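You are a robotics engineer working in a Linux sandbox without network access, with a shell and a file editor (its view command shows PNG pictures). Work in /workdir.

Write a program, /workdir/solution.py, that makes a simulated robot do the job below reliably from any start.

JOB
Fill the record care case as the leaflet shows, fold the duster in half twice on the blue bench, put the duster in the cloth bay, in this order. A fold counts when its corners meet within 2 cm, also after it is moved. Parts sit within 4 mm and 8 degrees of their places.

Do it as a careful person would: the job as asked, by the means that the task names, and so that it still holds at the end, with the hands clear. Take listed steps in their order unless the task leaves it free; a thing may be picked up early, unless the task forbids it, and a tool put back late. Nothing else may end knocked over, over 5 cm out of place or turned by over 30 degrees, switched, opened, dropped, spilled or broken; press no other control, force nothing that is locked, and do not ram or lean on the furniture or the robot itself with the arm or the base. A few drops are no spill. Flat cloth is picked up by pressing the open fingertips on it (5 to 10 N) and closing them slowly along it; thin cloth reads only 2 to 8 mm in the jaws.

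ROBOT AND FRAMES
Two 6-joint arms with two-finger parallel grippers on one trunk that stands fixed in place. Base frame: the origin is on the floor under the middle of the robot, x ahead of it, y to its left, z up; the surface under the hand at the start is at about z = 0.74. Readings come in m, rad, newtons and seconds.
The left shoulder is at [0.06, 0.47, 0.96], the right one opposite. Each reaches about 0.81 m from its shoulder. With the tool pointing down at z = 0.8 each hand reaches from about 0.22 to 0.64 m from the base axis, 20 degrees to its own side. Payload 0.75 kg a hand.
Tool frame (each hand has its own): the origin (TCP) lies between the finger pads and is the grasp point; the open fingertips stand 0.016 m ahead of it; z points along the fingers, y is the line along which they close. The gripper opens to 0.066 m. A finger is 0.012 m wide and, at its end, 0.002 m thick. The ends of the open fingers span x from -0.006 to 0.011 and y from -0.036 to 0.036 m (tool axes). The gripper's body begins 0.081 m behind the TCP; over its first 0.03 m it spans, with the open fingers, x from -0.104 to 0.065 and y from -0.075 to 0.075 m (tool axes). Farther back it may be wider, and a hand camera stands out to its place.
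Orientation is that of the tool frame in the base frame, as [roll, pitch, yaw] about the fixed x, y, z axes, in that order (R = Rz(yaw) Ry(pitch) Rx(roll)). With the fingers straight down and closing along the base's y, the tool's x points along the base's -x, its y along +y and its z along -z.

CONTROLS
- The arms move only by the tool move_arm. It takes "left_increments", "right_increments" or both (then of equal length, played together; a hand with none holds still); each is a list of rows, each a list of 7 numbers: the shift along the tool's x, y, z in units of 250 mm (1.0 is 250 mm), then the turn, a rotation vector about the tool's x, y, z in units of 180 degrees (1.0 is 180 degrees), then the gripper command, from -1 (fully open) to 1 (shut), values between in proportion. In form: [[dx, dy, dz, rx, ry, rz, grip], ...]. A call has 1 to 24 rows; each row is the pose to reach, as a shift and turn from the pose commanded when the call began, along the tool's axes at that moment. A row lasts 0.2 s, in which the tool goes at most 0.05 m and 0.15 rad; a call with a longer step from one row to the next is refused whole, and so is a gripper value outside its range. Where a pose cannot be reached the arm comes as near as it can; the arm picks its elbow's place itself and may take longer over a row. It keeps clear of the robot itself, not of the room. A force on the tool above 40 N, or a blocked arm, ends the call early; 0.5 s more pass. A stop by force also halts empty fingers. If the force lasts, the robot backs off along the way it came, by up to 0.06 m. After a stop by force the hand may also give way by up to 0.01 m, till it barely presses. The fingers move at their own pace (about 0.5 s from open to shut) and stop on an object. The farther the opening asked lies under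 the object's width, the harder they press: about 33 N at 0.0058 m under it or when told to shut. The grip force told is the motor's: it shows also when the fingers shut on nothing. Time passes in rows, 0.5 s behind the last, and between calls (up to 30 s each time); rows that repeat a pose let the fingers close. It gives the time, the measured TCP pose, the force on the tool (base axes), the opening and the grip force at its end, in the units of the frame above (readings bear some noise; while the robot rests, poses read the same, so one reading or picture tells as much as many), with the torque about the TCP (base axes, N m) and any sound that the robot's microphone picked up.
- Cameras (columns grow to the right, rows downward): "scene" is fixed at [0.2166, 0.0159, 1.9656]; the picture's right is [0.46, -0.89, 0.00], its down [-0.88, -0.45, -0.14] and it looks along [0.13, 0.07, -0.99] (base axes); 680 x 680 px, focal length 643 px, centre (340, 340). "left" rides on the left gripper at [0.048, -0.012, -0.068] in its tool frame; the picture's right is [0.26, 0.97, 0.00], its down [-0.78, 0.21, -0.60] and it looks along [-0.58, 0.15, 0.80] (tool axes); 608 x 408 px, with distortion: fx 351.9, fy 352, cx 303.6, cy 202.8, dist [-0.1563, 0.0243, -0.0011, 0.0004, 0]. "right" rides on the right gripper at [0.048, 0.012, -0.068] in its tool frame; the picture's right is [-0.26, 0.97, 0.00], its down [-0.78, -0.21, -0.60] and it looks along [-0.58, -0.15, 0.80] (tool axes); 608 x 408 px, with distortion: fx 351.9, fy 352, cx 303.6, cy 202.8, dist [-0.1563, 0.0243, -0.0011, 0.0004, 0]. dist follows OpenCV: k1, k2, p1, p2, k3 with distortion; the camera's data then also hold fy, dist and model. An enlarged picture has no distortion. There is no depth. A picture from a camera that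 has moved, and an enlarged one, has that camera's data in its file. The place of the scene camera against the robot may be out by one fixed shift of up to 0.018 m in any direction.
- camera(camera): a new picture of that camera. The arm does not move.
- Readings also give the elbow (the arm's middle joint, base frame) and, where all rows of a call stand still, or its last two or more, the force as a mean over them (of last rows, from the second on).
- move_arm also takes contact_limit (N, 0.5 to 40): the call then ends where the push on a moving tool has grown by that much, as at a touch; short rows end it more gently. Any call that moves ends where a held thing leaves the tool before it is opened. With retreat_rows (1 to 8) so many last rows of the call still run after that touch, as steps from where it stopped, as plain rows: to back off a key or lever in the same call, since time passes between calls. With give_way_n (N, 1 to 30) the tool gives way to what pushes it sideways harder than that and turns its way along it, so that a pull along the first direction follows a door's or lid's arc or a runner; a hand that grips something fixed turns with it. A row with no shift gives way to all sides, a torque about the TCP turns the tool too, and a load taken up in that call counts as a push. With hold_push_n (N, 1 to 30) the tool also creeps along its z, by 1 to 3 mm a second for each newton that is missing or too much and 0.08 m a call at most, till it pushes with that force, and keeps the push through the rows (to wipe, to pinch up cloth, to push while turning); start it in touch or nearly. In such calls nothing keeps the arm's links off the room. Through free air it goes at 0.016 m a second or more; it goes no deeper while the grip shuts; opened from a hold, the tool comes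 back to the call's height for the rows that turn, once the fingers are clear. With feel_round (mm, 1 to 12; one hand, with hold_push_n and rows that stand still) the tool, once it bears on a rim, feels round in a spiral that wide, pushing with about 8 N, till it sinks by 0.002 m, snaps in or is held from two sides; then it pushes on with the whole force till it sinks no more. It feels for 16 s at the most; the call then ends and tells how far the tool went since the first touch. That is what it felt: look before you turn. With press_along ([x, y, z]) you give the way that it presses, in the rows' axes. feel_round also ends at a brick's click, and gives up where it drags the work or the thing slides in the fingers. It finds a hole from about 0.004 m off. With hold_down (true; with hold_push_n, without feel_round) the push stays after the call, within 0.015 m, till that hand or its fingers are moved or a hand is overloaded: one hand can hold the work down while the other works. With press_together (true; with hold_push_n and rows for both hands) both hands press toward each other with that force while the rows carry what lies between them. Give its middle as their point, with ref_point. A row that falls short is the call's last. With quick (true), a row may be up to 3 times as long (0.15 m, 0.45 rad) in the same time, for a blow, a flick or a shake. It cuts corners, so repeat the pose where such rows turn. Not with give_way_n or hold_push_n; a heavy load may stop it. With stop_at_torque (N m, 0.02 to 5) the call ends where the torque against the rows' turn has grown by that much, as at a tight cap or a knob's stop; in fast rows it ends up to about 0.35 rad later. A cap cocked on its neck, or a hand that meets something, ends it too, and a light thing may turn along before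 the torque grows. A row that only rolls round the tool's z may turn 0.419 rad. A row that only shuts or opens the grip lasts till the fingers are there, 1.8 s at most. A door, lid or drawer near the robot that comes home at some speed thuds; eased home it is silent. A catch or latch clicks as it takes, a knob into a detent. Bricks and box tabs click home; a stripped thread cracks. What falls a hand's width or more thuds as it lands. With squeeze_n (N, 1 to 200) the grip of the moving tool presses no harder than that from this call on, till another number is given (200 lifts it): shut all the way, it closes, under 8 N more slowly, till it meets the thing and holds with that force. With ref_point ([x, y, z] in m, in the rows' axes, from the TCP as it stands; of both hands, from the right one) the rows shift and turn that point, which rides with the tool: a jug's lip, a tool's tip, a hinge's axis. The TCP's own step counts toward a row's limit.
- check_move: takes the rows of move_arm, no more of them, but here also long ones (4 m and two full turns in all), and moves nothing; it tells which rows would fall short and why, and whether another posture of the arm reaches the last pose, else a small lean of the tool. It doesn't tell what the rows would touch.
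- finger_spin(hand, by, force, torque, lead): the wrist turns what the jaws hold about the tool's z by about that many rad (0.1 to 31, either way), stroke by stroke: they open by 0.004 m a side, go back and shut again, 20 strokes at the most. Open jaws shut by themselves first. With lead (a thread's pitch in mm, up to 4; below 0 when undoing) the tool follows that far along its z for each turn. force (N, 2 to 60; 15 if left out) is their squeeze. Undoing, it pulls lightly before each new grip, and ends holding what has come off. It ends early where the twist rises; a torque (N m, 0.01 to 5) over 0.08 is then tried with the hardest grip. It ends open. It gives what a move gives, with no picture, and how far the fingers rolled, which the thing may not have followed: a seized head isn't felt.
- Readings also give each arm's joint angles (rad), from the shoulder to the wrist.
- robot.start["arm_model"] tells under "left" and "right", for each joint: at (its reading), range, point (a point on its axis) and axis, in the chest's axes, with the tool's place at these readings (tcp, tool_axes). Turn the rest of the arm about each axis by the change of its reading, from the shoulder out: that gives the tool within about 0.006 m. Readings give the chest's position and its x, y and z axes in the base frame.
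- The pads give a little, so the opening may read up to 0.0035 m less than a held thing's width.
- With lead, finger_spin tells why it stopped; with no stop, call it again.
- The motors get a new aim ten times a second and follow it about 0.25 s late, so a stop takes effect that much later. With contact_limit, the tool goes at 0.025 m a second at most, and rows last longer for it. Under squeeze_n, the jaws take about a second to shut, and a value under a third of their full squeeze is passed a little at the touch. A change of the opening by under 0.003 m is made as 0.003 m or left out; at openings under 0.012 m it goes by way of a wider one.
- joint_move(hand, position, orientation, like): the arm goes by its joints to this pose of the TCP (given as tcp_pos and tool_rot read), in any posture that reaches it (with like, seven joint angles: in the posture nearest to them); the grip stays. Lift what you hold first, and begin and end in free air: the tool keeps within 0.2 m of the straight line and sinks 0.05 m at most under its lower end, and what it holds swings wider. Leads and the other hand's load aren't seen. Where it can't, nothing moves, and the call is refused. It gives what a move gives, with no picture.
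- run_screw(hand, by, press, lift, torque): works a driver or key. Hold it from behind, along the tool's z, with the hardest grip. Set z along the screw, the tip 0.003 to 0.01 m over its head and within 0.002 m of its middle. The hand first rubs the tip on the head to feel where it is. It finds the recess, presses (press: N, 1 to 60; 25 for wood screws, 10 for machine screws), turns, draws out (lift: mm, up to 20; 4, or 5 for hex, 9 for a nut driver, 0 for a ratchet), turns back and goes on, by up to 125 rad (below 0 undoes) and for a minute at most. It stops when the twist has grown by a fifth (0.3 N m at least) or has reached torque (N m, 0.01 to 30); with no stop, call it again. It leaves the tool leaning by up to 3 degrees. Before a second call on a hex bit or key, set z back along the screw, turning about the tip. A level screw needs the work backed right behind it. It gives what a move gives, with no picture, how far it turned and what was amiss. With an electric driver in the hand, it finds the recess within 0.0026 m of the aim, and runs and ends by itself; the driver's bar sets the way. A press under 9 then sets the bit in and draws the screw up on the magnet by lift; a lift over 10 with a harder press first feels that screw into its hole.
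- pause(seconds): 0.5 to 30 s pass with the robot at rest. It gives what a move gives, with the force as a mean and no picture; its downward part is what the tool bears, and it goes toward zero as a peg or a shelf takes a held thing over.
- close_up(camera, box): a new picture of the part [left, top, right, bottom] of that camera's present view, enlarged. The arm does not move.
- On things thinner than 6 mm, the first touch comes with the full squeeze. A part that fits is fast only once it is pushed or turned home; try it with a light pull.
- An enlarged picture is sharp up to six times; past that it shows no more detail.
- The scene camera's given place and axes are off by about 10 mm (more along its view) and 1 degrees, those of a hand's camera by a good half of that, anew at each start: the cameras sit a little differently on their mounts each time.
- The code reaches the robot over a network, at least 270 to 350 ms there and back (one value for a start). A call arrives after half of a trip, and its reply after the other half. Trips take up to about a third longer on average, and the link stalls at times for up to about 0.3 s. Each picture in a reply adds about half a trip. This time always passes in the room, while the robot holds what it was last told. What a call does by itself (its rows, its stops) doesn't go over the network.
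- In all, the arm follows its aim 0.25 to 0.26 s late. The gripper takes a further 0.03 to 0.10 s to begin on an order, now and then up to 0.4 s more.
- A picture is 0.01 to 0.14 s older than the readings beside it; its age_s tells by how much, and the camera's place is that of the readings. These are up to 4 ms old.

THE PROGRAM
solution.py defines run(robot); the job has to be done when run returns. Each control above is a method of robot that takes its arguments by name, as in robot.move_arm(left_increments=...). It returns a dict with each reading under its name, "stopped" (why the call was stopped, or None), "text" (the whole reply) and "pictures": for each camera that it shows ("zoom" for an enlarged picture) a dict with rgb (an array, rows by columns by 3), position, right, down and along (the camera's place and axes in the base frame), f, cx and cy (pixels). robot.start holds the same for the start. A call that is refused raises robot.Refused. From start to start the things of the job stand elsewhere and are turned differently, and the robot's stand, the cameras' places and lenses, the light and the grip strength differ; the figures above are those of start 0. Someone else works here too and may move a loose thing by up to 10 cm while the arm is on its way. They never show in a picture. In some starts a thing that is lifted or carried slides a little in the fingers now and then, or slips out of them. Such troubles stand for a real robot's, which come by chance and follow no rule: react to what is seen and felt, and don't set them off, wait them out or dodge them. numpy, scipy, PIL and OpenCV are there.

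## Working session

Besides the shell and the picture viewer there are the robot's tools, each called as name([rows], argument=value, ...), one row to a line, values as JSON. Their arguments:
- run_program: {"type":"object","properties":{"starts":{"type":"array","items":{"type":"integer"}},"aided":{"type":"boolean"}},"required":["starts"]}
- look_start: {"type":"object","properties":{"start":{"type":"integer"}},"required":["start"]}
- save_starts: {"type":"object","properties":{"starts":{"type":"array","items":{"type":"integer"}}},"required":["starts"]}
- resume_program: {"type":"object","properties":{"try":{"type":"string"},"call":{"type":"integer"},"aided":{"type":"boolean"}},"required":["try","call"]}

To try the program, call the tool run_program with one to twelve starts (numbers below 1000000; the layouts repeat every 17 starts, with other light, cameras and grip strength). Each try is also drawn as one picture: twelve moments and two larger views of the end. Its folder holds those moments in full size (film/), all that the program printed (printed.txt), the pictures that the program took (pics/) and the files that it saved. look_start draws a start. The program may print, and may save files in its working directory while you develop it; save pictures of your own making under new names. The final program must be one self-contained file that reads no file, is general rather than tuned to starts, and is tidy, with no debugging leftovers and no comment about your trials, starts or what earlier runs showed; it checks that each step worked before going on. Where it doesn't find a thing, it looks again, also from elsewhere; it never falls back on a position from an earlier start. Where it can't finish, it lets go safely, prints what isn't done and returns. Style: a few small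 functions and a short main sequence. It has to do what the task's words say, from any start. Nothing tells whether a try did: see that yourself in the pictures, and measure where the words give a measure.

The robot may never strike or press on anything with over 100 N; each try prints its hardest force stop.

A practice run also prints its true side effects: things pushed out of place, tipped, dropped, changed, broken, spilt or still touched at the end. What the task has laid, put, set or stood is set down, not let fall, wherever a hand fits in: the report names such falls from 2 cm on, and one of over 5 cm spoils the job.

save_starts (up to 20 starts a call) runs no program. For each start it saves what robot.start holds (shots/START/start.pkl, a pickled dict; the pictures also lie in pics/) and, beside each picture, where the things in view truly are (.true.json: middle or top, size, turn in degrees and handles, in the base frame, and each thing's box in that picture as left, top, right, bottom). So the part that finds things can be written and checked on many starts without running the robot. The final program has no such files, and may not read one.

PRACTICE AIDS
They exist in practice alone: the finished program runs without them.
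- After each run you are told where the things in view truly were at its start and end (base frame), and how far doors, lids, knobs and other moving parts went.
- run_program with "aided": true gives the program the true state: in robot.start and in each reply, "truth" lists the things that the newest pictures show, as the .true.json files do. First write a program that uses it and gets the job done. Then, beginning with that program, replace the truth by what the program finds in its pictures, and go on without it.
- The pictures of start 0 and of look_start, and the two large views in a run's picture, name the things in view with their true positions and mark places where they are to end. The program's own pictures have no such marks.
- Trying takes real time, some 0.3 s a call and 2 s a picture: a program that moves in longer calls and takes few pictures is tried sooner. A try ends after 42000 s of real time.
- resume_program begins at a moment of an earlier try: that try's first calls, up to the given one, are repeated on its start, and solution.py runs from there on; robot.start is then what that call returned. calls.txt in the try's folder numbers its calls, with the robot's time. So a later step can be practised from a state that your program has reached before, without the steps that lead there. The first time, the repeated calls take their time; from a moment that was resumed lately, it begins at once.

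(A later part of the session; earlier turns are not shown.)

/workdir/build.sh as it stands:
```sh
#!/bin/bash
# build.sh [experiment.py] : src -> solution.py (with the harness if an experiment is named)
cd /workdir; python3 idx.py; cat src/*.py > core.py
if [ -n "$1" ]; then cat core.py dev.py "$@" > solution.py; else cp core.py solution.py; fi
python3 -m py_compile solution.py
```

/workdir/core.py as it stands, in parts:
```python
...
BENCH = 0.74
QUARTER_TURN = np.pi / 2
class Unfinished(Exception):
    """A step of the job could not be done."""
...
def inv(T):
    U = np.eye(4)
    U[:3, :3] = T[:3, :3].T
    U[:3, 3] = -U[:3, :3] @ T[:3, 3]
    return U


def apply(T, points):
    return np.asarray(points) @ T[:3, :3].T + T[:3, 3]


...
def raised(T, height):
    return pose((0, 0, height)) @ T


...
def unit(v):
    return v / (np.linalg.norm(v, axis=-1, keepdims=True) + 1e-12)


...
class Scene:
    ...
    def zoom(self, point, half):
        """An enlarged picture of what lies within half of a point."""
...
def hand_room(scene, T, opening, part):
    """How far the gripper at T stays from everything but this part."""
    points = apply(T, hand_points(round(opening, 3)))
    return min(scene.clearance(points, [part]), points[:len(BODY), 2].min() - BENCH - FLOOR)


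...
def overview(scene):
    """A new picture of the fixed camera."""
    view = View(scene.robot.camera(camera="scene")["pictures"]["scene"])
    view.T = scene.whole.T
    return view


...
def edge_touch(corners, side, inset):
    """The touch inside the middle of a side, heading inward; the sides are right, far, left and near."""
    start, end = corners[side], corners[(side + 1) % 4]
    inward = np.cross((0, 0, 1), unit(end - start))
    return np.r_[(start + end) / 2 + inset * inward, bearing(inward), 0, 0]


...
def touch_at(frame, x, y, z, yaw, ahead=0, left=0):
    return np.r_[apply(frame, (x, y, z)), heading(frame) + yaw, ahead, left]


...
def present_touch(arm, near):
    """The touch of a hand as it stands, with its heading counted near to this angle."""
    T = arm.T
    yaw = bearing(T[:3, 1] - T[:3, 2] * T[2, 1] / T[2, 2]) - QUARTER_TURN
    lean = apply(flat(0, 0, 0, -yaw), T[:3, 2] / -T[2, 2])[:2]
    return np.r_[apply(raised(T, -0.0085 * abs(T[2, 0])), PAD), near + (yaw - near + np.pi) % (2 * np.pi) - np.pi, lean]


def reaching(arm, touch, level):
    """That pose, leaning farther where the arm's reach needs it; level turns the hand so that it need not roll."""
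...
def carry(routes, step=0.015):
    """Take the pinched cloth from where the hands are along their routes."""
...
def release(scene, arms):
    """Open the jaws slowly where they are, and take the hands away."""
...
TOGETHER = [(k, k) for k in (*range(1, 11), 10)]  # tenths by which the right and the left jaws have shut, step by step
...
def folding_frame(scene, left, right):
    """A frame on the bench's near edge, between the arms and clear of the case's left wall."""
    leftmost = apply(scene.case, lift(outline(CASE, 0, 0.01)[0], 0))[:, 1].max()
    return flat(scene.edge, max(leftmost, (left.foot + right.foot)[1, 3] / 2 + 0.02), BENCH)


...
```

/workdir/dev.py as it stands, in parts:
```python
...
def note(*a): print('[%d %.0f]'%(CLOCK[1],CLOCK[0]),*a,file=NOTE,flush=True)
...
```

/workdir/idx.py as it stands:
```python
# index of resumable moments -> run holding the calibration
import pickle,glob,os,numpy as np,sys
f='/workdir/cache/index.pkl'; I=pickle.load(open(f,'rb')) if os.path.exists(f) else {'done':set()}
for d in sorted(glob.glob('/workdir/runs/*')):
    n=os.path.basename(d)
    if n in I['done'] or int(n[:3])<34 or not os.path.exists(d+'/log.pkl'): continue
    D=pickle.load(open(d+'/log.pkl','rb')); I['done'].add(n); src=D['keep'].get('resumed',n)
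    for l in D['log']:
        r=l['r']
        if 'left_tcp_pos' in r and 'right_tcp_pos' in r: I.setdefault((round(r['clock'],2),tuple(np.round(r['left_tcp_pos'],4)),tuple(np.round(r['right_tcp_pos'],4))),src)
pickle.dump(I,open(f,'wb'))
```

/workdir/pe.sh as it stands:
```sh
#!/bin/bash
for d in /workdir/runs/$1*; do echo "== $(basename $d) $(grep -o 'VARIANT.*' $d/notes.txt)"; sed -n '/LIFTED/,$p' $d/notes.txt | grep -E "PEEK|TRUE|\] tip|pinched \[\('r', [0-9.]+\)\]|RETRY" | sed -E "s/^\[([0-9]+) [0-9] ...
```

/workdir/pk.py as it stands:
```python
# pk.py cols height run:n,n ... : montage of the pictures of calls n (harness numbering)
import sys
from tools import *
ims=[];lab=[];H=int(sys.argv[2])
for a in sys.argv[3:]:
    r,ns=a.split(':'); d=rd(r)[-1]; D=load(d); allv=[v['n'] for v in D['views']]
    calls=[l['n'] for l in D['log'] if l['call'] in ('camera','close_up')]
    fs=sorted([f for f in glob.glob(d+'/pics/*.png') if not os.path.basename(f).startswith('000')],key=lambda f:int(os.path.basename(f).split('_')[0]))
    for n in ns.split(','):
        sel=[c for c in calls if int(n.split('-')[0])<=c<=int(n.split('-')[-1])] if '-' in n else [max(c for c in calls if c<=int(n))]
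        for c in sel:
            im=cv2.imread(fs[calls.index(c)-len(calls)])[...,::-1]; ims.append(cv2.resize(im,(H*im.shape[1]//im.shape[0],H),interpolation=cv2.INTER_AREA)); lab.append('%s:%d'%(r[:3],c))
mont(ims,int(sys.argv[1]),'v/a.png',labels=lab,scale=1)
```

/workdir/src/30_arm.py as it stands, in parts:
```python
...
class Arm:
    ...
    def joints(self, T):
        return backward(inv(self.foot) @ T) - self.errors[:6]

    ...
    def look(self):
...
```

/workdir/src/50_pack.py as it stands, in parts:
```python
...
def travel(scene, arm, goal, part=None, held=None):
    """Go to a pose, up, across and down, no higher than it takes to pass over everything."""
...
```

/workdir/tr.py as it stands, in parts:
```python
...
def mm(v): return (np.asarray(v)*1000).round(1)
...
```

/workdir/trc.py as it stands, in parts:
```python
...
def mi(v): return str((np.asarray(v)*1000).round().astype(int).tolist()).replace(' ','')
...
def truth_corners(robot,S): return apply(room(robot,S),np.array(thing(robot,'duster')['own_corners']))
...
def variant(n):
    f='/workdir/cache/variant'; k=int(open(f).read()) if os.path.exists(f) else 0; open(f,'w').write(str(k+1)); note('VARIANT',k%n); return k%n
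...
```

View /workdir/v/a.png

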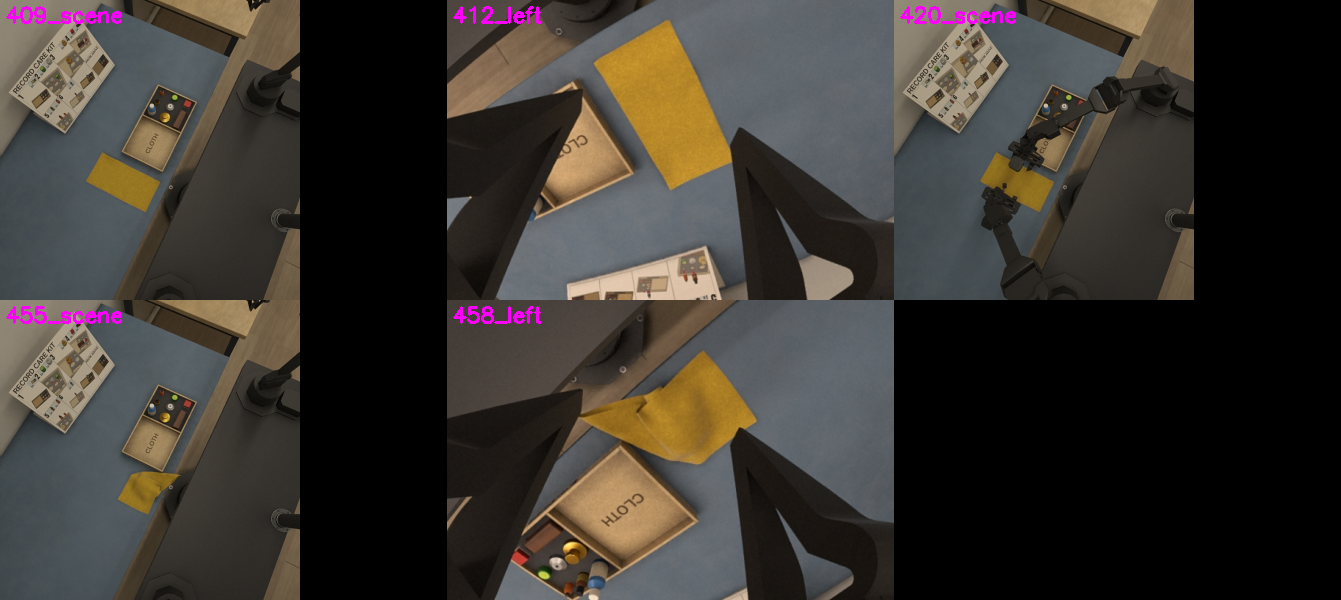

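```bash
cd /workdir; cat co.py e65.py; ./pe.sh 148 | cut -c1-120 | head -70
```

```text
def peek(S,label,*arms):
    for a in arms: a.look()
    S.robot.camera(camera='scene'); note('PEEK',label,[(a.side[0],mm(a.opening).item(),round(a.force[2].item())) for a in arms],*tips(S,*arms),mi(apply(inv(S.case),truth_corners(S.robot,S))[:,:2]))
def cloth_only(robot):
    arms=[Arm(robot,'left'),Arm(robot,'right')]
    S=get_ready(robot,arms); KEEP['case']=S.case
    for a in arms: KEEP[a.side]=a.errors; KEEP[a.side+'_bench']=a.bench
    v=S.zoom(apply(S.case,(0.15,0,0)),0.38); S.find_leaflet(v); S.find_parts(v,PARTS)
    return S,arms
def main(robot):
    S,arms=cloth_only(robot)
    with suppress(Unfinished): fold_twice(S,arms)
run=harness(main)

SECOND_FOLD=SECOND_FOLD._replace(insets=(0.0145,0.012),pushes=(25,12))
def stroke(arm,touch,creep,push,first):
    path=[arm.joints(reaching(arm,t,True)) for t in np.linspace(touch,touch+creep,11)]
    if not np.any(creep): return [first]*11
    way=np.clip((path[-1]-path[0])/0.008,-1,1); way[1]=1
    return [pushing(arm.lead(q,way),push) for q in path]
def brief(S,label,*arms):
    S.robot.camera(camera='scene'); c=apply(inv(S.case),truth_corners(S.robot,S))[:,:2]
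    note('PEEK',label,[(a.side[0],mm(a.opening).item(),round(a.force[2].item())) for a in arms],*tips(S,*arms),'far',mi(c[0]),mi(c[3]-c[0]),'near',mi(c[1]),mi(c[2]-c[1]))
_pinch=pinch; TRIAL=[0]; V=[]
def pinch(scene,touches,opening,pushes,creep=0):
    if opening<0.042: return _pinch(scene,touches,opening,pushes,creep)
    right,left=touches
    if not V: V.append(variant(2))
    creep=np.zeros(6)
    if V[0]==0: creep[0]=opening/2
    else: touches={a:t+(0,0,0,0,0,0.012) for a,t in touches.items()}
    aims=press(scene,touches,opening,pushes)
    rows={a:stroke(a,t,creep,p,aims[a]) for (a,t),p in zip(touches.items(),pushes)}
    for k in [*range(11),10]: set_jaws({a:rows[a][k] for a in rows},opening*(1-k/10))
    carry({arm: [present_touch(arm, touch[3]) + (0, 0, 0.01, 0, 0, 0)] for arm, touch in touches.items()}, 0.004)
    left.look(); brief(scene,'shut',left,right); TRIAL[0]+=1
    if TRIAL[0]>=3: return
    down={a:a.leads(a.line(a.T,reaching(a,t+creep,True),0.003)[-3:],False) for a,t in touches.items()}
    down={a:d+[pushing(d[-1],p*s) for s in (0.5,1,1)] for (a,d),p in zip(down.items(),pushes)}; play(down)
    rows={a:stroke(a,t+creep,-1.2*creep,p,down[a][-1]) for (a,t),p in zip(touches.items(),pushes)}
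    for k in range(1,11): set_jaws({a:rows[a][k] for a in rows},1.2*opening*k/10)
    raise Retry('trial')
== 148_start1701 VARIANT 0
107 released [[183,371,2],[-115,366,2],[-114,369,1],[185,368,1]] d [298 297 4 3 300 299] top 0.748
138 PEEK shut [l 1.8 -3 r 2.0 0] [51,356,8] [50,236,7] far [185,365] [3,-3] near [-83,359] [-1,0]
149 RETRY cloth Retrytrial [0.0529 0.0525]
158 released [[169,373,2],[-115,360,2],[-120,358,1],[175,369,1]] d [284 289 7 5 290 295] top 0.753
187 PEEK shut [l 2.3 -2 r 2.0 0] [44,352,8] [44,233,5] far [157,376] [18,-13] near [-86,359] [-2,0]
198 RETRY cloth Retrytrial [0.0516 0.0536]
207 released [[148,384,2],[-124,358,2],[-127,358,1],[163,371,1]] d [273 276 20 3 287 290] top 0.756
239 PEEK shut [l 2.5 -2 r 2.2 -1] [37,353,9] [37,236,8] far [159,361] [11,-10] near [-73,375] [-19,-6]
255 released [[-125,371,1],[-119,380,2],[-131,378,1],[-130,367,1]] d [11 9 6 12 17 11] top 0.754
== 148_start1702 VARIANT 0
104 released [[185,369,2],[-113,369,1],[-115,367,1],[184,367,1]] d [298 300 2 3 297 299] top 0.75
133 PEEK shut [l 5.0 -1 r 1.7 -1] [53,357,9] [46,234,3] far [187,357] [0,0] near [-78,365] [-3,1]
144 RETRY cloth Retrytrial [0.0525 0.0525]
153 released [[171,379,2],[-113,355,2],[-115,356,1],[172,379,1]] d [285 287 1 2 286 288] top 0.752
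181 PEEK shut [l 3.2 -2 r 1.7 -1] [45,352,13] [52,236,10] far [178,370] [0,0] near [-65,375] [-19,-10]
192 RETRY cloth Retrytrial [0.0529 0.0538]
201 released [[167,383,2],[-103,357,1],[-121,344,1],[165,384,1]] d [271 291 2 22 269 289] top 0.754
229 PEEK shut [l 8.6 0 r 1.7 -2] [44,351,13] [58,235,10] far [173,371] [-2,1] near [-75,352] [-16,-9]
245 released [[-123,329,1],[-117,377,1],[-128,255,1],[22,271,1]] d [ 48 74 156 122 175 151] top 0.78
== 148_start1704 VARIANT 1
107 released [[180,372,2],[-117,369,2],[-117,369,1],[181,369,1]] d [297 297 3 1 298 298] top 0.748
137 PEEK shut [l 1.9 -1 r 1.5 -1] [34,357,10] [32,235,9] far [136,390] [41,-30] near [-100,363] [-16,-10]
155 RETRY cloth Retrytrial [0.0536 0.054]
164 released [[151,389,1],[-107,370,2],[-115,366,1],[183,364,1]] d [259 267 41 9 290 298] top 0.76
195 PEEK shut [l 3.0 -3 r 2.7 0] [36,358,8] [30,238,7] far [149,380] [17,-14] near [-81,381] [-15,-6]
209 RETRY cloth Retrytrial [0.0532 0.0536]
218 released [[165,382,2],[-102,380,2],[-114,376,1],[181,366,1]] d [267 279 23 13 283 295] top 0.758
246 PEEK shut [l 9.9 -1 r 2.7 -1] [36,363,12] [30,242,14] far [153,372] [15,-16] near [-89,377] [-9,-1]
262 released [[-120,381,1],[-137,359,1],[-171,306,-5],[-171,301,-5]] d [28 91 95 63 67 5] top 0.764
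== 148_start1706 VARIANT 0
108 released [[178,376,2],[-120,369,1],[-121,368,1],[177,374,1]] d [298 299 2 1 297 298] top 0.751
138 PEEK shut [l 2.9 -2 r 1.6 -2] [47,361,10] [44,240,7] far [178,369] [0,0] near [-84,372] [-3,0]
149 RETRY cloth Retrytrial [0.0529 0.0529]
158 released [[164,380,2],[-107,367,2],[-112,367,1],[168,379,1]] d [271 276 4 5 275 280] top 0.756
189 PEEK shut [l 2.7 -2 r 1.6 0] [46,355,9] [46,237,6] far [162,377] [7,-3] near [-72,371] [-16,-4]
200 RETRY cloth Retrytrial [0.0529 0.0535]
209 released [[163,383,2],[-111,343,2],[-121,337,1],[164,383,1]] d [277 288 1 12 278 289] top 0.759
238 PEEK shut [l 2.7 0 r 2.2 -1] [43,348,11] [59,234,5] far [172,369] [0,1] near [-69,359] [-19,-8]
254 released [[-130,368,1],[-115,386,3],[-132,380,2],[-131,371,1]] d [24 12 3 18 22 9] top 0.754
== 148_start1707 VARIANT 1
105 released [[183,560,2],[-116,557,1],[-116,557,1],[182,558,1]] d [299 299 2 0 298 298] top 0.75
137 PEEK shut [l 5.3 -2 r 2.1 -1] [34,546,8] [31,424,5] far [167,551] [2,0] near [-93,563] [-2,0]
148 RETRY cloth Retrytrial [0.0513 0.053]
157 released [[182,552,2],[-110,563,2],[-111,563,1],[183,551,1]] d [292 293 2 1 293 294] top 0.751
186 PEEK shut [l 3.1 -1 r 3.0 0] [34,546,7] [26,424,7] far [169,547] [0,0] near [-91,561] [-4,0]
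198 RETRY cloth Retrytrial [0.0525 0.0532]
207 released [[184,545,2],[-110,564,2],[-112,564,1],[185,545,1]] d [295 297 1 2 296 298] top 0.749
236 PEEK shut [l 3.1 -3 r 1.8 -2] [37,544,9] [21,422,6] far [169,543] [2,-1] near [-74,569] [-17,-3]
252 released [[-119,574,1],[-115,582,3],[-128,577,2],[-126,571,1]] d [ 9 10 8 14 16 6] top 0.757
== 148_start1708 VARIANT 1
106 released [[183,371,2],[-115,368,1],[-114,371,1],[184,370,1]] d [298 297 2 3 299 298] top 0.743
136 PEEK shut [l 1.8 -1 r 1.6 0] [37,357,9] [31,235,6] far [166,366] [15,-11] near [-96,360] [-14,-7]
147 RETRY cloth Retrytrial [0.0527 0.0524]
156 released [[175,373,3],[-104,361,2],[-107,362,1],[189,363,1]] d [279 282 17 3 293 296] top 0.756
187 PEEK shut [l 9.9 -1 r 1.6 0] [43,357,9] [40,233,7] far [162,365] [13,-8] near [-90,364] [-2,2]
202 RETRY cloth Retrytrial [0.0538 0.0529]
211 released [[181,361,2],[-103,368,2],[-105,370,1],[192,354,1]] d [284 286 13 3 295 297] top 0.756
239 PEEK shut [l 9.9 -1 r 1.8 -3] [46,354,14] [29,237,11] far [166,366] [11,-7] near [-87,379] [2,2]
255 released [[-117,389,1],[-134,365,1],[-180,277,-10],[-178,273,-9]] d [ 29 129 131 100 102 5] top 0.765
```

```bash
cd /workdir; cat > e71.py <<'E'

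SECOND_FOLD=SECOND_FOLD._replace(pushes=(25,14),insets=(0.0145,0.015),leans=(0.5,-0.35))
def brief(S,label,*arms):
    S.zoom(apply(S.case,(0.03,0.3,0)),0.2); c=apply(inv(S.case),truth_corners(S.robot,S))[:,:2]
    for a in arms: a.look()
    note('PEEK',label,[(a.side[0],mm(a.opening).item(),round(a.force[2].item())) for a in arms],'far',mi(c[0]),mi(c[3]-c[0]),'near',mi(c[1]),mi(c[2]-c[1]))
_pinch=pinch
def pinch(scene,touches,opening,pushes,closing,creep=0):
    if opening<0.042: return _pinch(scene,touches,opening,pushes,closing,creep)
    right,left=touches; h=[0.035,0.07][variant(2)]
    _pinch(scene,{right:touches[right]},opening,pushes[:1],TOGETHER)
    t=present_touch(right,touches[right][3]); t[2]=BENCH+h; t[1]+=0.135-np.sqrt(0.1368**2-h**2)
    carry({right:[t]},0.006)
    left.grip=opening; travel(scene,left,raised(reaching(left,touches[left]+(0,0.0,0,0,0,0),True),0.06))
    brief(scene,'raised',left); scene.latest=overview(scene)
    _pinch(scene,{left:touches[left]},opening,pushes[1:],TOGETHER)
    brief(scene,'shut',left)
    a,b=present_touch(right,QUARTER_TURN),present_touch(left,QUARTER_TURN)
    w=np.linalg.norm((a-b)[:3]); a[:3]=b[:3]+w*unit((a-b)[:3]*(1,1,0))
    global LIFT
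    LIFT={right:a,left:b}
def fold(scene, left, right, corners, way):
    global LIFT
    for inset in way.insets[0] + np.arange(0, 0.013, 0.002):
        touch = edge_touch(corners, 0, inset) + (-way.nearer[0], 0, 0, 0, way.leans[0], 0)
        if hand_room(scene, reaching(right, touch, True), way.opening, None) > 0.001:
            break
    touches = {right: touch, left: np.r_[edge_touch(corners, 2, way.insets[1])[:3] - (way.nearer[1], 0, 0), touch[3], way.leans[1], 0]}
    LIFT=None; pinch(scene, touches, way.opening, way.pushes, way.closing)
    lifted = {arm: (LIFT[arm] if LIFT else present_touch(arm, QUARTER_TURN)) + (0, 0, 0.15, 0, 0, 0) for arm in touches}
    carry({arm: [touch] for arm, touch in lifted.items()})
    for arm, touch in lifted.items():
        arm.trim = arm.trim + arm.joints(reaching(arm, touch, False)) - arm.q
    width = np.linalg.norm((lifted[left] - lifted[right])[:2]) + 0.004
    route = [touch_at(folding_frame(scene, left, right), *touch) for touch in way.route]
    carry({right: route, left: [touch + (width * np.cos(touch[3]), width * np.sin(touch[3]), 0, 0, way.leans[1] - touch[4], 0) for touch in route]})
    release(scene, [left, right])
    if LIFT: raise Unfinished('enough')
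E
echo 0 > cache/variant; ./build.sh tr.py trc.py e71.py co.py
```

```text
(no output)
```

run_program(starts=[1701,1702,1704,1706], aided=true)

```text
start 1701: the program ran to its end; ended at 515 s after 235 calls; force stops 0; side effects: none; picture: runs/157_start1701/film.png
truly, at the start (base frame, m): wash bottle middle [0.651, -0.145, 0.788], turned -109.0 degrees; stylus fluid bottle middle [0.596, -0.24, 0.771], turned -86.0 degrees; stylus brush middle [0.539, -0.373, 0.761], turned -102.0 degrees; record weight middle [0.619, -0.073, 0.762], turned -94.0 degrees; single adapter middle [0.542, -0.129, 0.754], turned -108.0 degrees; bubble level middle [0.643, -0.209, 0.753], turned -93.0 degrees; record brush middle [0.581, 0.018, 0.755], turned -45.0 degrees; spare stylus pod middle [0.547, -0.258, 0.756], turned -78.0 degrees; duster middle [0.47, 0.271, 0.742], its own corners [[0.301, 0.39, 0.741], [0.341, 0.115, 0.741], [0.637, 0.146, 0.741], [0.594, 0.438, 0.741]], 98% lying open; blue bench top [0.625, 0.1, 0.74], turned -90.0 degrees; cloth bay top [0.4, -0.071, 0.746], turned -90.0 degrees; record care case middle [0.4, -0.155, 0.755], turned -90.0 degrees
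truly, at the end (base frame, m): wash bottle middle [0.651, -0.145, 0.788], turned -109.0 degrees; stylus fluid bottle middle [0.596, -0.24, 0.771], turned -86.0 degrees; stylus brush middle [0.539, -0.373, 0.761], turned -102.0 degrees; record weight middle [0.619, -0.073, 0.762], turned -94.0 degrees; single adapter middle [0.542, -0.129, 0.754], turned -108.0 degrees; bubble level middle [0.643, -0.209, 0.753], turned -93.0 degrees; record brush middle [0.581, 0.018, 0.755], turned -45.0 degrees; spare stylus pod middle [0.547, -0.258, 0.756], turned -78.0 degrees; duster middle [0.366, 0.147, 0.751], its own corners [[0.356, 0.197, 0.741], [0.288, 0.209, 0.743], [0.284, 0.21, 0.741], [0.287, 0.214, 0.741]], 23% lying open; blue bench top [0.625, 0.1, 0.74], turned -90.0 degrees; cloth bay top [0.4, -0.071, 0.746], turned -90.0 degrees

start 1702: the program ran to its end; ended at 424 s after 174 calls; force stops 0; side effects: none; picture: runs/157_start1702/film.png
truly, at the start (base frame, m): wash bottle middle [0.595, -0.103, 0.788], turned -98.0 degrees; stylus fluid bottle middle [0.651, -0.127, 0.771], turned -69.0 degrees; stylus brush middle [0.581, -0.349, 0.761], turned -61.0 degrees; record weight middle [0.64, -0.028, 0.762], turned -97.0 degrees; single adapter middle [0.561, -0.18, 0.754], turned -74.0 degrees; bubble level middle [0.638, -0.187, 0.753], turned -108.0 degrees; record brush middle [0.568, 0.007, 0.755], turned -88.0 degrees; spare stylus pod middle [0.586, -0.261, 0.756], turned -70.0 degrees; duster middle [0.47, 0.271, 0.742], its own corners [[0.301, 0.39, 0.741], [0.341, 0.115, 0.741], [0.637, 0.146, 0.741], [0.594, 0.439, 0.741]], 98% lying open; blue bench top [0.625, 0.1, 0.74], turned -90.0 degrees; cloth bay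 top [0.4, -0.071, 0.746], turned -90.0 degrees; record care case middle [0.4, -0.155, 0.755], turned -90.0 degrees
truly, at the end (base frame, m): wash bottle middle [0.595, -0.103, 0.788], turned -98.0 degrees; stylus fluid bottle middle [0.651, -0.127, 0.771], turned -69.0 degrees; stylus brush middle [0.581, -0.349, 0.761], turned -61.0 degrees; record weight middle [0.64, -0.028, 0.762], turned -97.0 degrees; single adapter middle [0.561, -0.18, 0.754], turned -74.0 degrees; bubble level middle [0.638, -0.187, 0.753], turned -108.0 degrees; record brush middle [0.568, 0.007, 0.755], turned -88.0 degrees; spare stylus pod middle [0.586, -0.261, 0.756], turned -70.0 degrees; duster middle [0.355, 0.16, 0.744], its own corners [[0.329, 0.247, 0.741], [0.293, 0.235, 0.742], [0.274, 0.23, 0.741], [0.291, 0.237, 0.741]], 29% lying open; blue bench top [0.625, 0.1, 0.74], turned -90.0 degrees; cloth bay top [0.4, -0.071, 0.746], turned -90.0 degrees

start 1704: the program ran to its end; ended at 428 s after 177 calls; force stops 0; side effects: none; picture: runs/157_start1704/film.png
truly, at the start (base frame, m): wash bottle middle [0.652, -0.155, 0.788], turned -71.0 degrees; stylus fluid bottle middle [0.706, -0.163, 0.771], turned -68.0 degrees; stylus brush middle [0.587, -0.321, 0.761], turned -76.0 degrees; record weight middle [0.635, -0.062, 0.762], turned -55.0 degrees; single adapter middle [0.554, -0.172, 0.754], turned -95.0 degrees; record brush middle [0.542, -0.004, 0.755], turned -98.0 degrees; spare stylus pod middle [0.63, -0.255, 0.756], turned -56.0 degrees; duster middle [0.47, 0.271, 0.742], its own corners [[0.301, 0.39, 0.741], [0.341, 0.115, 0.741], [0.637, 0.146, 0.741], [0.594, 0.438, 0.741]], 98% lying open; blue bench top [0.625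, 0.1, 0.74], turned -90.0 degrees; cloth bay top [0.4, -0.071, 0.746], turned -90.0 degrees; record care case middle [0.4, -0.155, 0.755], turned -90.0 degrees
truly, at the end (base frame, m): wash bottle middle [0.652, -0.155, 0.788], turned -71.0 degrees; stylus fluid bottle middle [0.706, -0.163, 0.771], turned -68.0 degrees; stylus brush middle [0.587, -0.321, 0.761], turned -76.0 degrees; record weight middle [0.635, -0.062, 0.762], turned -55.0 degrees; single adapter middle [0.554, -0.172, 0.754], turned -95.0 degrees; bubble level middle [0.549, -0.273, 0.753], turned -105.0 degrees; record brush middle [0.542, -0.004, 0.755], turned -98.0 degrees; spare stylus pod middle [0.63, -0.255, 0.756], turned -56.0 degrees; duster middle [0.331, 0.12, 0.748], its own corners [[0.269, 0.224, 0.741], [0.269, 0.223, 0.742], [0.265, 0.09, 0.74], [0.39, 0.141, 0.741]], 30% lying open; blue bench top [0.625, 0.1, 0.74], turned -90.0 degrees; cloth bay top [0.4, -0.071, 0.746], turned -90.0 degrees

start 1706: the program ran to its end; ended at 422 s after 181 calls; force stops 0; side effects: none; picture: runs/157_start1706/film.png
truly, at the start (base frame, m): wash bottle middle [0.654, -0.119, 0.788], turned -104.0 degrees; stylus fluid bottle middle [0.691, -0.204, 0.771], turned -108.0 degrees; stylus brush middle [0.551, -0.305, 0.761], turned -102.0 degrees; record weight middle [0.633, -0.049, 0.762], turned -87.0 degrees; single adapter middle [0.566, -0.147, 0.754], turned -69.0 degrees; bubble level middle [0.608, -0.239, 0.753], turned -111.0 degrees; record brush middle [0.545, -0.042, 0.755], turned -100.0 degrees; spare stylus pod middle [0.548, -0.225, 0.756], turned -54.0 degrees; duster middle [0.47, 0.271, 0.742], its own corners [[0.301, 0.39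, 0.741], [0.341, 0.115, 0.741], [0.637, 0.146, 0.741], [0.594, 0.438, 0.741]], 98% lying open; blue bench top [0.625, 0.1, 0.74], turned -90.0 degrees; cloth bay top [0.4, -0.071, 0.746], turned -90.0 degrees; record care case middle [0.4, -0.155, 0.755], turned -90.0 degrees
truly, at the end (base frame, m): wash bottle middle [0.654, -0.119, 0.788], turned -104.0 degrees; stylus fluid bottle middle [0.691, -0.204, 0.771], turned -108.0 degrees; stylus brush middle [0.551, -0.305, 0.761], turned -102.0 degrees; record weight middle [0.633, -0.049, 0.762], turned -87.0 degrees; single adapter middle [0.566, -0.147, 0.754], turned -69.0 degrees; bubble level middle [0.608, -0.239, 0.753], turned -111.0 degrees; record brush middle [0.545, -0.042, 0.755], turned -100.0 degrees; spare stylus pod middle [0.548, -0.225, 0.756], turned -54.0 degrees; duster middle [0.431, 0.122, 0.75], its own corners [[0.56, 0.171, 0.742], [0.305, 0.17, 0.742], [0.3, 0.166, 0.741], [0.559, 0.172, 0.741]], 36% lying open; blue bench top [0.625, 0.1, 0.74], turned -90.0 degrees; cloth bay top [0.4, -0.071, 0.746], turned -90.0 degrees
```

```bash
cd /workdir; ./pe.sh 157; grep -h -E "Error|REPLY" runs/157*/notes.txt | cut -c1-150 | head
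```

```text
== 157_start1701 VARIANT 0
VARIANT 0
108 released [[183,372,2],[-115,368,2],[-115,369,1],[184,370,1]] d [298 298 2 1 299 299] top 0.748
135 pinched [r 2.0]
141 PEEK raised [l 45.0 2] far [173,327] [2,2] near [-106,339] [-11,-1]
157 RETRY cloth Retrythe duster is not in the jaws [0.0 0.002]
169 released [[178,328,2],[-110,342,2],[-119,342,1],[177,329,1]] d [288 297 2 9 287 296] top 0.771
194 pinched [r 2.9]
200 PEEK raised [l 44.9 1] far [169,312] [0,2] near [-109,327] [-7,-1]
219 PEEK shut [l 2.2 -2] far [159,324] [-6,5] near [-85,348] [-3,2]
235 released [[-44,352,1],[-112,364,3],[-116,365,1],[-113,369,1]] d [69 73 71 5 5 5] top 0.78
== 157_start1702 VARIANT 1
110 released [[181,371,2],[-117,368,2],[-117,369,1],[182,370,1]] d [298 298 2 1 299 299] top 0.746
133 pinched [r 2.1]
139 PEEK raised [l 44.9 -2] far [161,339] [8,0] near [-103,330] [-9,-1]
158 PEEK shut [l 6.7 -2] far [137,353] [14,-1] near [-84,340] [-10,1]
174 released [[-71,402,1],[-107,390,2],[-126,385,1],[-109,392,1]] d [38 58 39 20 3 18] top 0.769
== 157_start1704 VARIANT 0
111 released [[188,366,2],[-110,371,2],[-111,371,1],[187,366,1]] d [298 299 1 1 297 298] top 0.749
135 pinched [r 1.5]
141 PEEK raised [l 44.8 0] far [178,339] [0,2] near [-116,341] [-2,1]
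161 PEEK shut [l 1.5 -2] far [170,345] [1,0] near [-92,362] [-22,-16]
177 released [[-131,379,1],[-131,378,2],[-135,245,0],[-10,296,1]] d [ 1 134 147 133 146 135] top 0.777
== 157_start1706 VARIANT 1
109 released [[181,376,2],[-116,370,1],[-118,366,1],[181,376,1]] d [297 299 1 4 297 299] top 0.752
135 pinched [r 2.0]
141 PEEK raised [l 45.0 1] far [159,327] [1,0] near [-95,325] [-5,-4]
157 RETRY cloth Retrythe duster is not in the jaws [0.0 0.0022]
169 released [[160,326,2],[-95,325,2],[-100,321,1],[159,327,1]] d [255 260 2 6 254 259] top 0.789
[86 208] REPLY move_arm stopped in row 1 (left hand): the held thing left the tool; the commanded pose is now the measured one
[121 292] REPLY move_arm stopped in row 1 (right hand): the held thing left the tool; the commanded pose is now the measured one
[124 296] REPLY move_arm stopped in row 1 (right hand): the held thing left the tool; the commanded pose is now the measured one
[127 300] REPLY move_arm stopped in row 1 (right hand): the held thing left the tool; the commanded pose is now the measured one
[129 304] REPLY move_arm stopped in row 1 (right hand): the held thing left the tool; the commanded pose is now the measured one
[188 420] REPLY move_arm stopped in row 1 (right hand): the held thing left the tool; the commanded pose is now the measured one
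[190 423] REPLY move_arm stopped in row 1 (right hand): the held thing left the tool; the commanded pose is now the measured one
[87 223] REPLY move_arm stopped in row 1 (left hand): the held thing left the tool; the commanded pose is now the measured one
[89 238] REPLY move_arm stopped in row 1 (right hand): the held thing left the tool; the commanded pose is now the measured one
[127 334] REPLY move_arm stopped in row 1 (right hand): the held thing left the tool; the commanded pose is now the measured one
```

```bash
cd /workdir; python3 pk.py 4 260 157_start1701:140,141 157_start1702:138,139 157_start1704:140,141 157_start1706:140,141
```

```text
(no output)
```

View /workdir/v/a.png

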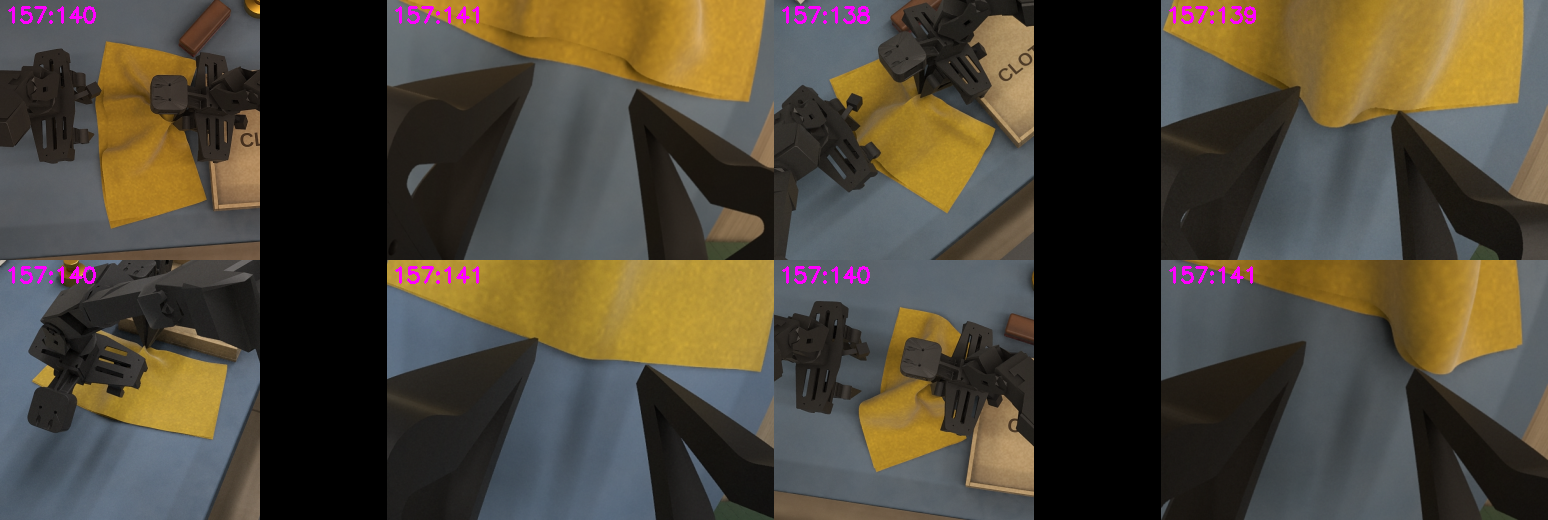

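```bash
cd /workdir
cat t47.py | head -40; for r in 143 144 145 149 156; do python3 t47.py $r; done 2>&1 | cut -c1-150
```

```text
from tools import *
import re,sys
out=[]
for d in sum([rd(p) for p in sys.argv[1:]],[]):
    if not os.path.exists(d+'/log.pkl'): continue
    t=open(d+'/notes.txt').read(); pr=re.findall(r"\[(\d+) \d+\] pressed \[\('r'.*'l'",t)
    if len(pr)<(1 if 'resumed' in load(d)['keep'] else 2): continue
    n=int(pr[-1] if 'resumed' in load(d)['keep'] else pr[1]); D=load(d); L,R=arms_of(d); case=D['keep']['case']
    after=re.search(r"\[%d \d+\] pressed.*?\[(\d+) \d+\] pinched \[\('r', ([\d.]+)\), \('l', ([\d.]+).*?TRUE released (\S+) d \[(.*?)\] top (\S+)"%n,t,re.S)
    if not after: continue
    rows=[]
    for l in D['log']:
        if n<=l['n']<int(after[1]) and l['call']=='move_arm':
            R.read(l['r']); L.read(l['r']); rows.append([np.r_[apply(inv(case),present_touch(a,1.57)[:3])*1000,a.opening*1000,a.force,a.T[2,1]] for a in (R,L)])
    rows=np.array(rows); ks=[k for k in D['keep']['corners'] if k<n]
    if not ks: continue
    c=apply(inv(case),D['keep']['corners'][max(ks)])*1000
    out.append((float(after[3]),'%s max %3d R %s L %s | Rin %.0f Rx %4.1f | L top %4.1f bot %4.1f Lx %4.1f %4.1f z %.1f roll %3.0f F %.0f %.0f %.0f'%(d.split('/')[-1].replace('start',''),max(map(int,after[5].split())),after[2],after[3],rows[0,0,1]-c[:,1].mean()+149.7,rows[0,0,0]-c[:,0].mean()-(c[[0,3],1].mean()-c[[1,2],1].mean())/2,c[:2,1].mean()-rows[0,1,1],c[2:,1].mean()-rows[0,1,1],rows[0,1,0]-c[:2,0].mean(),rows[0,1,0]-c[2:,0].mean(),rows[0,1,2],rows[0,1,7]*1000,rows[0,1,6],rows[len(rows)//2,1,6],rows[-1,1,6])))
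for o in sorted(out): print(o[1])
143_105 max  50 R 2.4 L 2.6 | Rin 14 Rx -1.6 | L top 11.9 bot 11.9 Lx  1.5  1.0 z 0.5 roll  -1 F 26 4 30
143_112 max   8 R 2.2 L 2.6 | Rin 14 Rx -0.9 | L top 11.2 bot  9.7 Lx  2.4  1.4 z 1.1 roll  -7 F 29 35 31
143_110 max   9 R 2.3 L 2.7 | Rin 14 Rx -1.7 | L top 10.6 bot 10.6 Lx  2.3  1.8 z 0.3 roll  -5 F 27 32 33
143_107 max   6 R 1.8 L 2.8 | Rin 19 Rx -1.1 | L top 11.4 bot  9.4 Lx  1.5  3.0 z 1.6 roll  -5 F 27 33 34
143_108 max   5 R 1.6 L 3.0 | Rin 19 Rx -1.9 | L top 11.5 bot 10.0 Lx  1.3  3.8 z 2.1 roll  -6 F 26 30 32
143_109 max   5 R 1.5 L 3.0 | Rin 20 Rx -0.4 | L top 11.6 bot  8.6 Lx  2.3  3.8 z 1.7 roll  -1 F 29 5 29
143_115 max   4 R 2.2 L 3.0 | Rin 20 Rx  0.8 | L top 10.5 bot  9.0 Lx  2.8  3.3 z 1.8 roll  -7 F 27 30 32
143_113 max   8 R 1.6 L 3.3 | Rin 18 Rx -0.9 | L top 10.0 bot  8.4 Lx  3.4  4.4 z 2.0 roll  -3 F 30 35 36
143_104 max   4 R 1.8 L 3.4 | Rin 21 Rx -1.7 | L top 12.3 bot 10.3 Lx -0.7  1.3 z 1.0 roll   2 F 28 2 35
143_111 max   4 R 2.3 L 3.4 | Rin 17 Rx -1.2 | L top 11.3 bot  9.8 Lx  1.9  1.9 z 1.1 roll  -1 F 31 4 33
143_114 max   4 R 2.9 L 3.5 | Rin 18 Rx -1.5 | L top 11.7 bot 11.2 Lx  2.0  2.5 z 0.9 roll   0 F 29 31 34
143_106 max   6 R 1.6 L 4.6 | Rin 18 Rx -2.4 | L top 12.0 bot  9.5 Lx  0.1  1.6 z 0.3 roll   0 F 27 28 29
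144_120 max 100 R 2.2 L 1.7 | Rin 19 Rx  0.7 | L top 11.3 bot 10.8 Lx  4.3  1.7 z 2.4 roll  -3 F 28 4 32
144_119 max 115 R 2.2 L 1.9 | Rin 18 Rx -1.5 | L top 11.1 bot 11.1 Lx  0.4 -1.1 z 0.9 roll   1 F 30 30 32
144_124 max  94 R 1.9 L 1.9 | Rin 18 Rx  0.2 | L top 12.0 bot 10.0 Lx  1.8  4.3 z 2.3 roll  -5 F 31 34 32
144_117 max   7 R 1.5 L 2.3 | Rin 19 Rx -2.0 | L top  9.8 bot  9.8 Lx  1.8  0.8 z 1.8 roll  -3 F 28 4 32
144_118 max   8 R 2.3 L 2.5 | Rin 19 Rx -1.3 | L top 11.1 bot 10.1 Lx  4.1  3.6 z 2.0 roll  -7 F 32 28 33
144_127 max   9 R 2.1 L 2.9 | Rin 19 Rx  0.5 | L top 11.0 bot  9.0 Lx  0.6  2.1 z 1.2 roll   1 F 30 27 32
144_116 max   5 R 2.1 L 3.0 | Rin 19 Rx -1.0 | L top 12.3 bot  7.8 Lx -0.6  2.9 z 1.0 roll  -0 F 31 29 32
144_125 max   3 R 2.4 L 3.0 | Rin 18 Rx -2.1 | L top 10.7 bot  8.7 Lx  0.3  0.3 z 1.4 roll  -0 F 30 31 28
144_126 max  46 R 1.6 L 3.0 | Rin 14 Rx -3.3 | L top 12.8 bot 12.9 Lx  0.4  1.4 z 0.9 roll  -1 F 27 32 29
144_122 max   4 R 1.6 L 3.2 | Rin 17 Rx -2.1 | L top 11.8 bot 11.3 Lx  2.6  3.1 z 1.2 roll  -3 F 30 28 33
144_121 max  16 R 1.6 L 3.3 | Rin 19 Rx -2.9 | L top 10.9 bot  7.9 Lx -0.7  1.3 z 0.2 roll   0 F 29 28 34
144_123 max   8 R 1.8 L 5.3 | Rin 18 Rx -2.0 | L top 10.7 bot 11.2 Lx -0.0  0.5 z -0.4 roll  -1 F 28 29 31
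149_136 max  26 R 1.5 L 2.0 | Rin 17 Rx -0.7 | L top 10.8 bot 10.8 Lx  0.5  0.0 z 1.9 roll  -4 F 20 21 24
149_147 max  23 R 2.5 L 2.0 | Rin 18 Rx  1.1 | L top  8.8 bot  9.3 Lx -0.1 -2.1 z -0.1 roll  -3 F 27 32 32
149_140 max  53 R 1.9 L 2.3 | Rin 17 Rx -1.6 | L top 11.6 bot 10.6 Lx  1.4  0.4 z 0.7 roll  -4 F 27 31 34
149_141 max   7 R 1.6 L 2.4 | Rin 18 Rx -0.6 | L top  9.3 bot  8.3 Lx  1.7  1.2 z 1.8 roll  -4 F 28 29 32
149_146 max  50 R 2.2 L 2.4 | Rin 18 Rx -1.3 | L top 11.0 bot  8.5 Lx -0.2 -2.1 z 1.9 roll  -8 F 24 20 24
149_137 max   6 R 2.2 L 2.5 | Rin 17 Rx  1.1 | L top  9.3 bot  8.8 Lx  1.0  0.0 z 1.9 roll  -1 F 33 33 34
149_139 max  14 R 1.7 L 2.5 | Rin 17 Rx -2.6 | L top  9.8 bot 10.8 Lx  0.4 -0.6 z 3.1 roll  -6 F 23 22 22
149_138 max  53 R 2.3 L 3.0 | Rin 17 Rx  0.4 | L top 13.0 bot 12.5 Lx  1.9  2.4 z 1.5 roll  -1 F 30 30 34
149_142 max   5 R 2.6 L 3.2 | Rin 18 Rx -0.0 | L top  8.8 bot  8.3 Lx -0.6  0.4 z 1.3 roll  -5 F 19 21 26
149_143 max   5 R 1.7 L 3.2 | Rin 18 Rx  0.5 | L top 11.3 bot  8.3 Lx -2.0  0.5 z 0.7 roll  -1 F 25 32 34
149_145 max   6 R 2.0 L 3.2 | Rin 16 Rx  0.5 | L top 10.8 bot 10.8 Lx  1.8  2.3 z 1.9 roll  -6 F 22 24 24
149_144 max   6 R 2.4 L 4.6 | Rin 17 Rx -1.7 | L top  9.8 bot 10.3 Lx  0.2  1.2 z 1.5 roll  -4 F 20 22 24
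156_208 max   4 R 1.9 L 3.3 | Rin 17 Rx -2.3 | L top 10.5 bot 10.5 Lx  1.1  0.6 z -0.0 roll  -1 F 30 30 29
156_156 max   6 R 2.4 L 4.6 | Rin 18 Rx  0.4 | L top  9.6 bot  8.6 Lx  2.1  2.1 z 0.8 roll  -4 F 27 36 31
```

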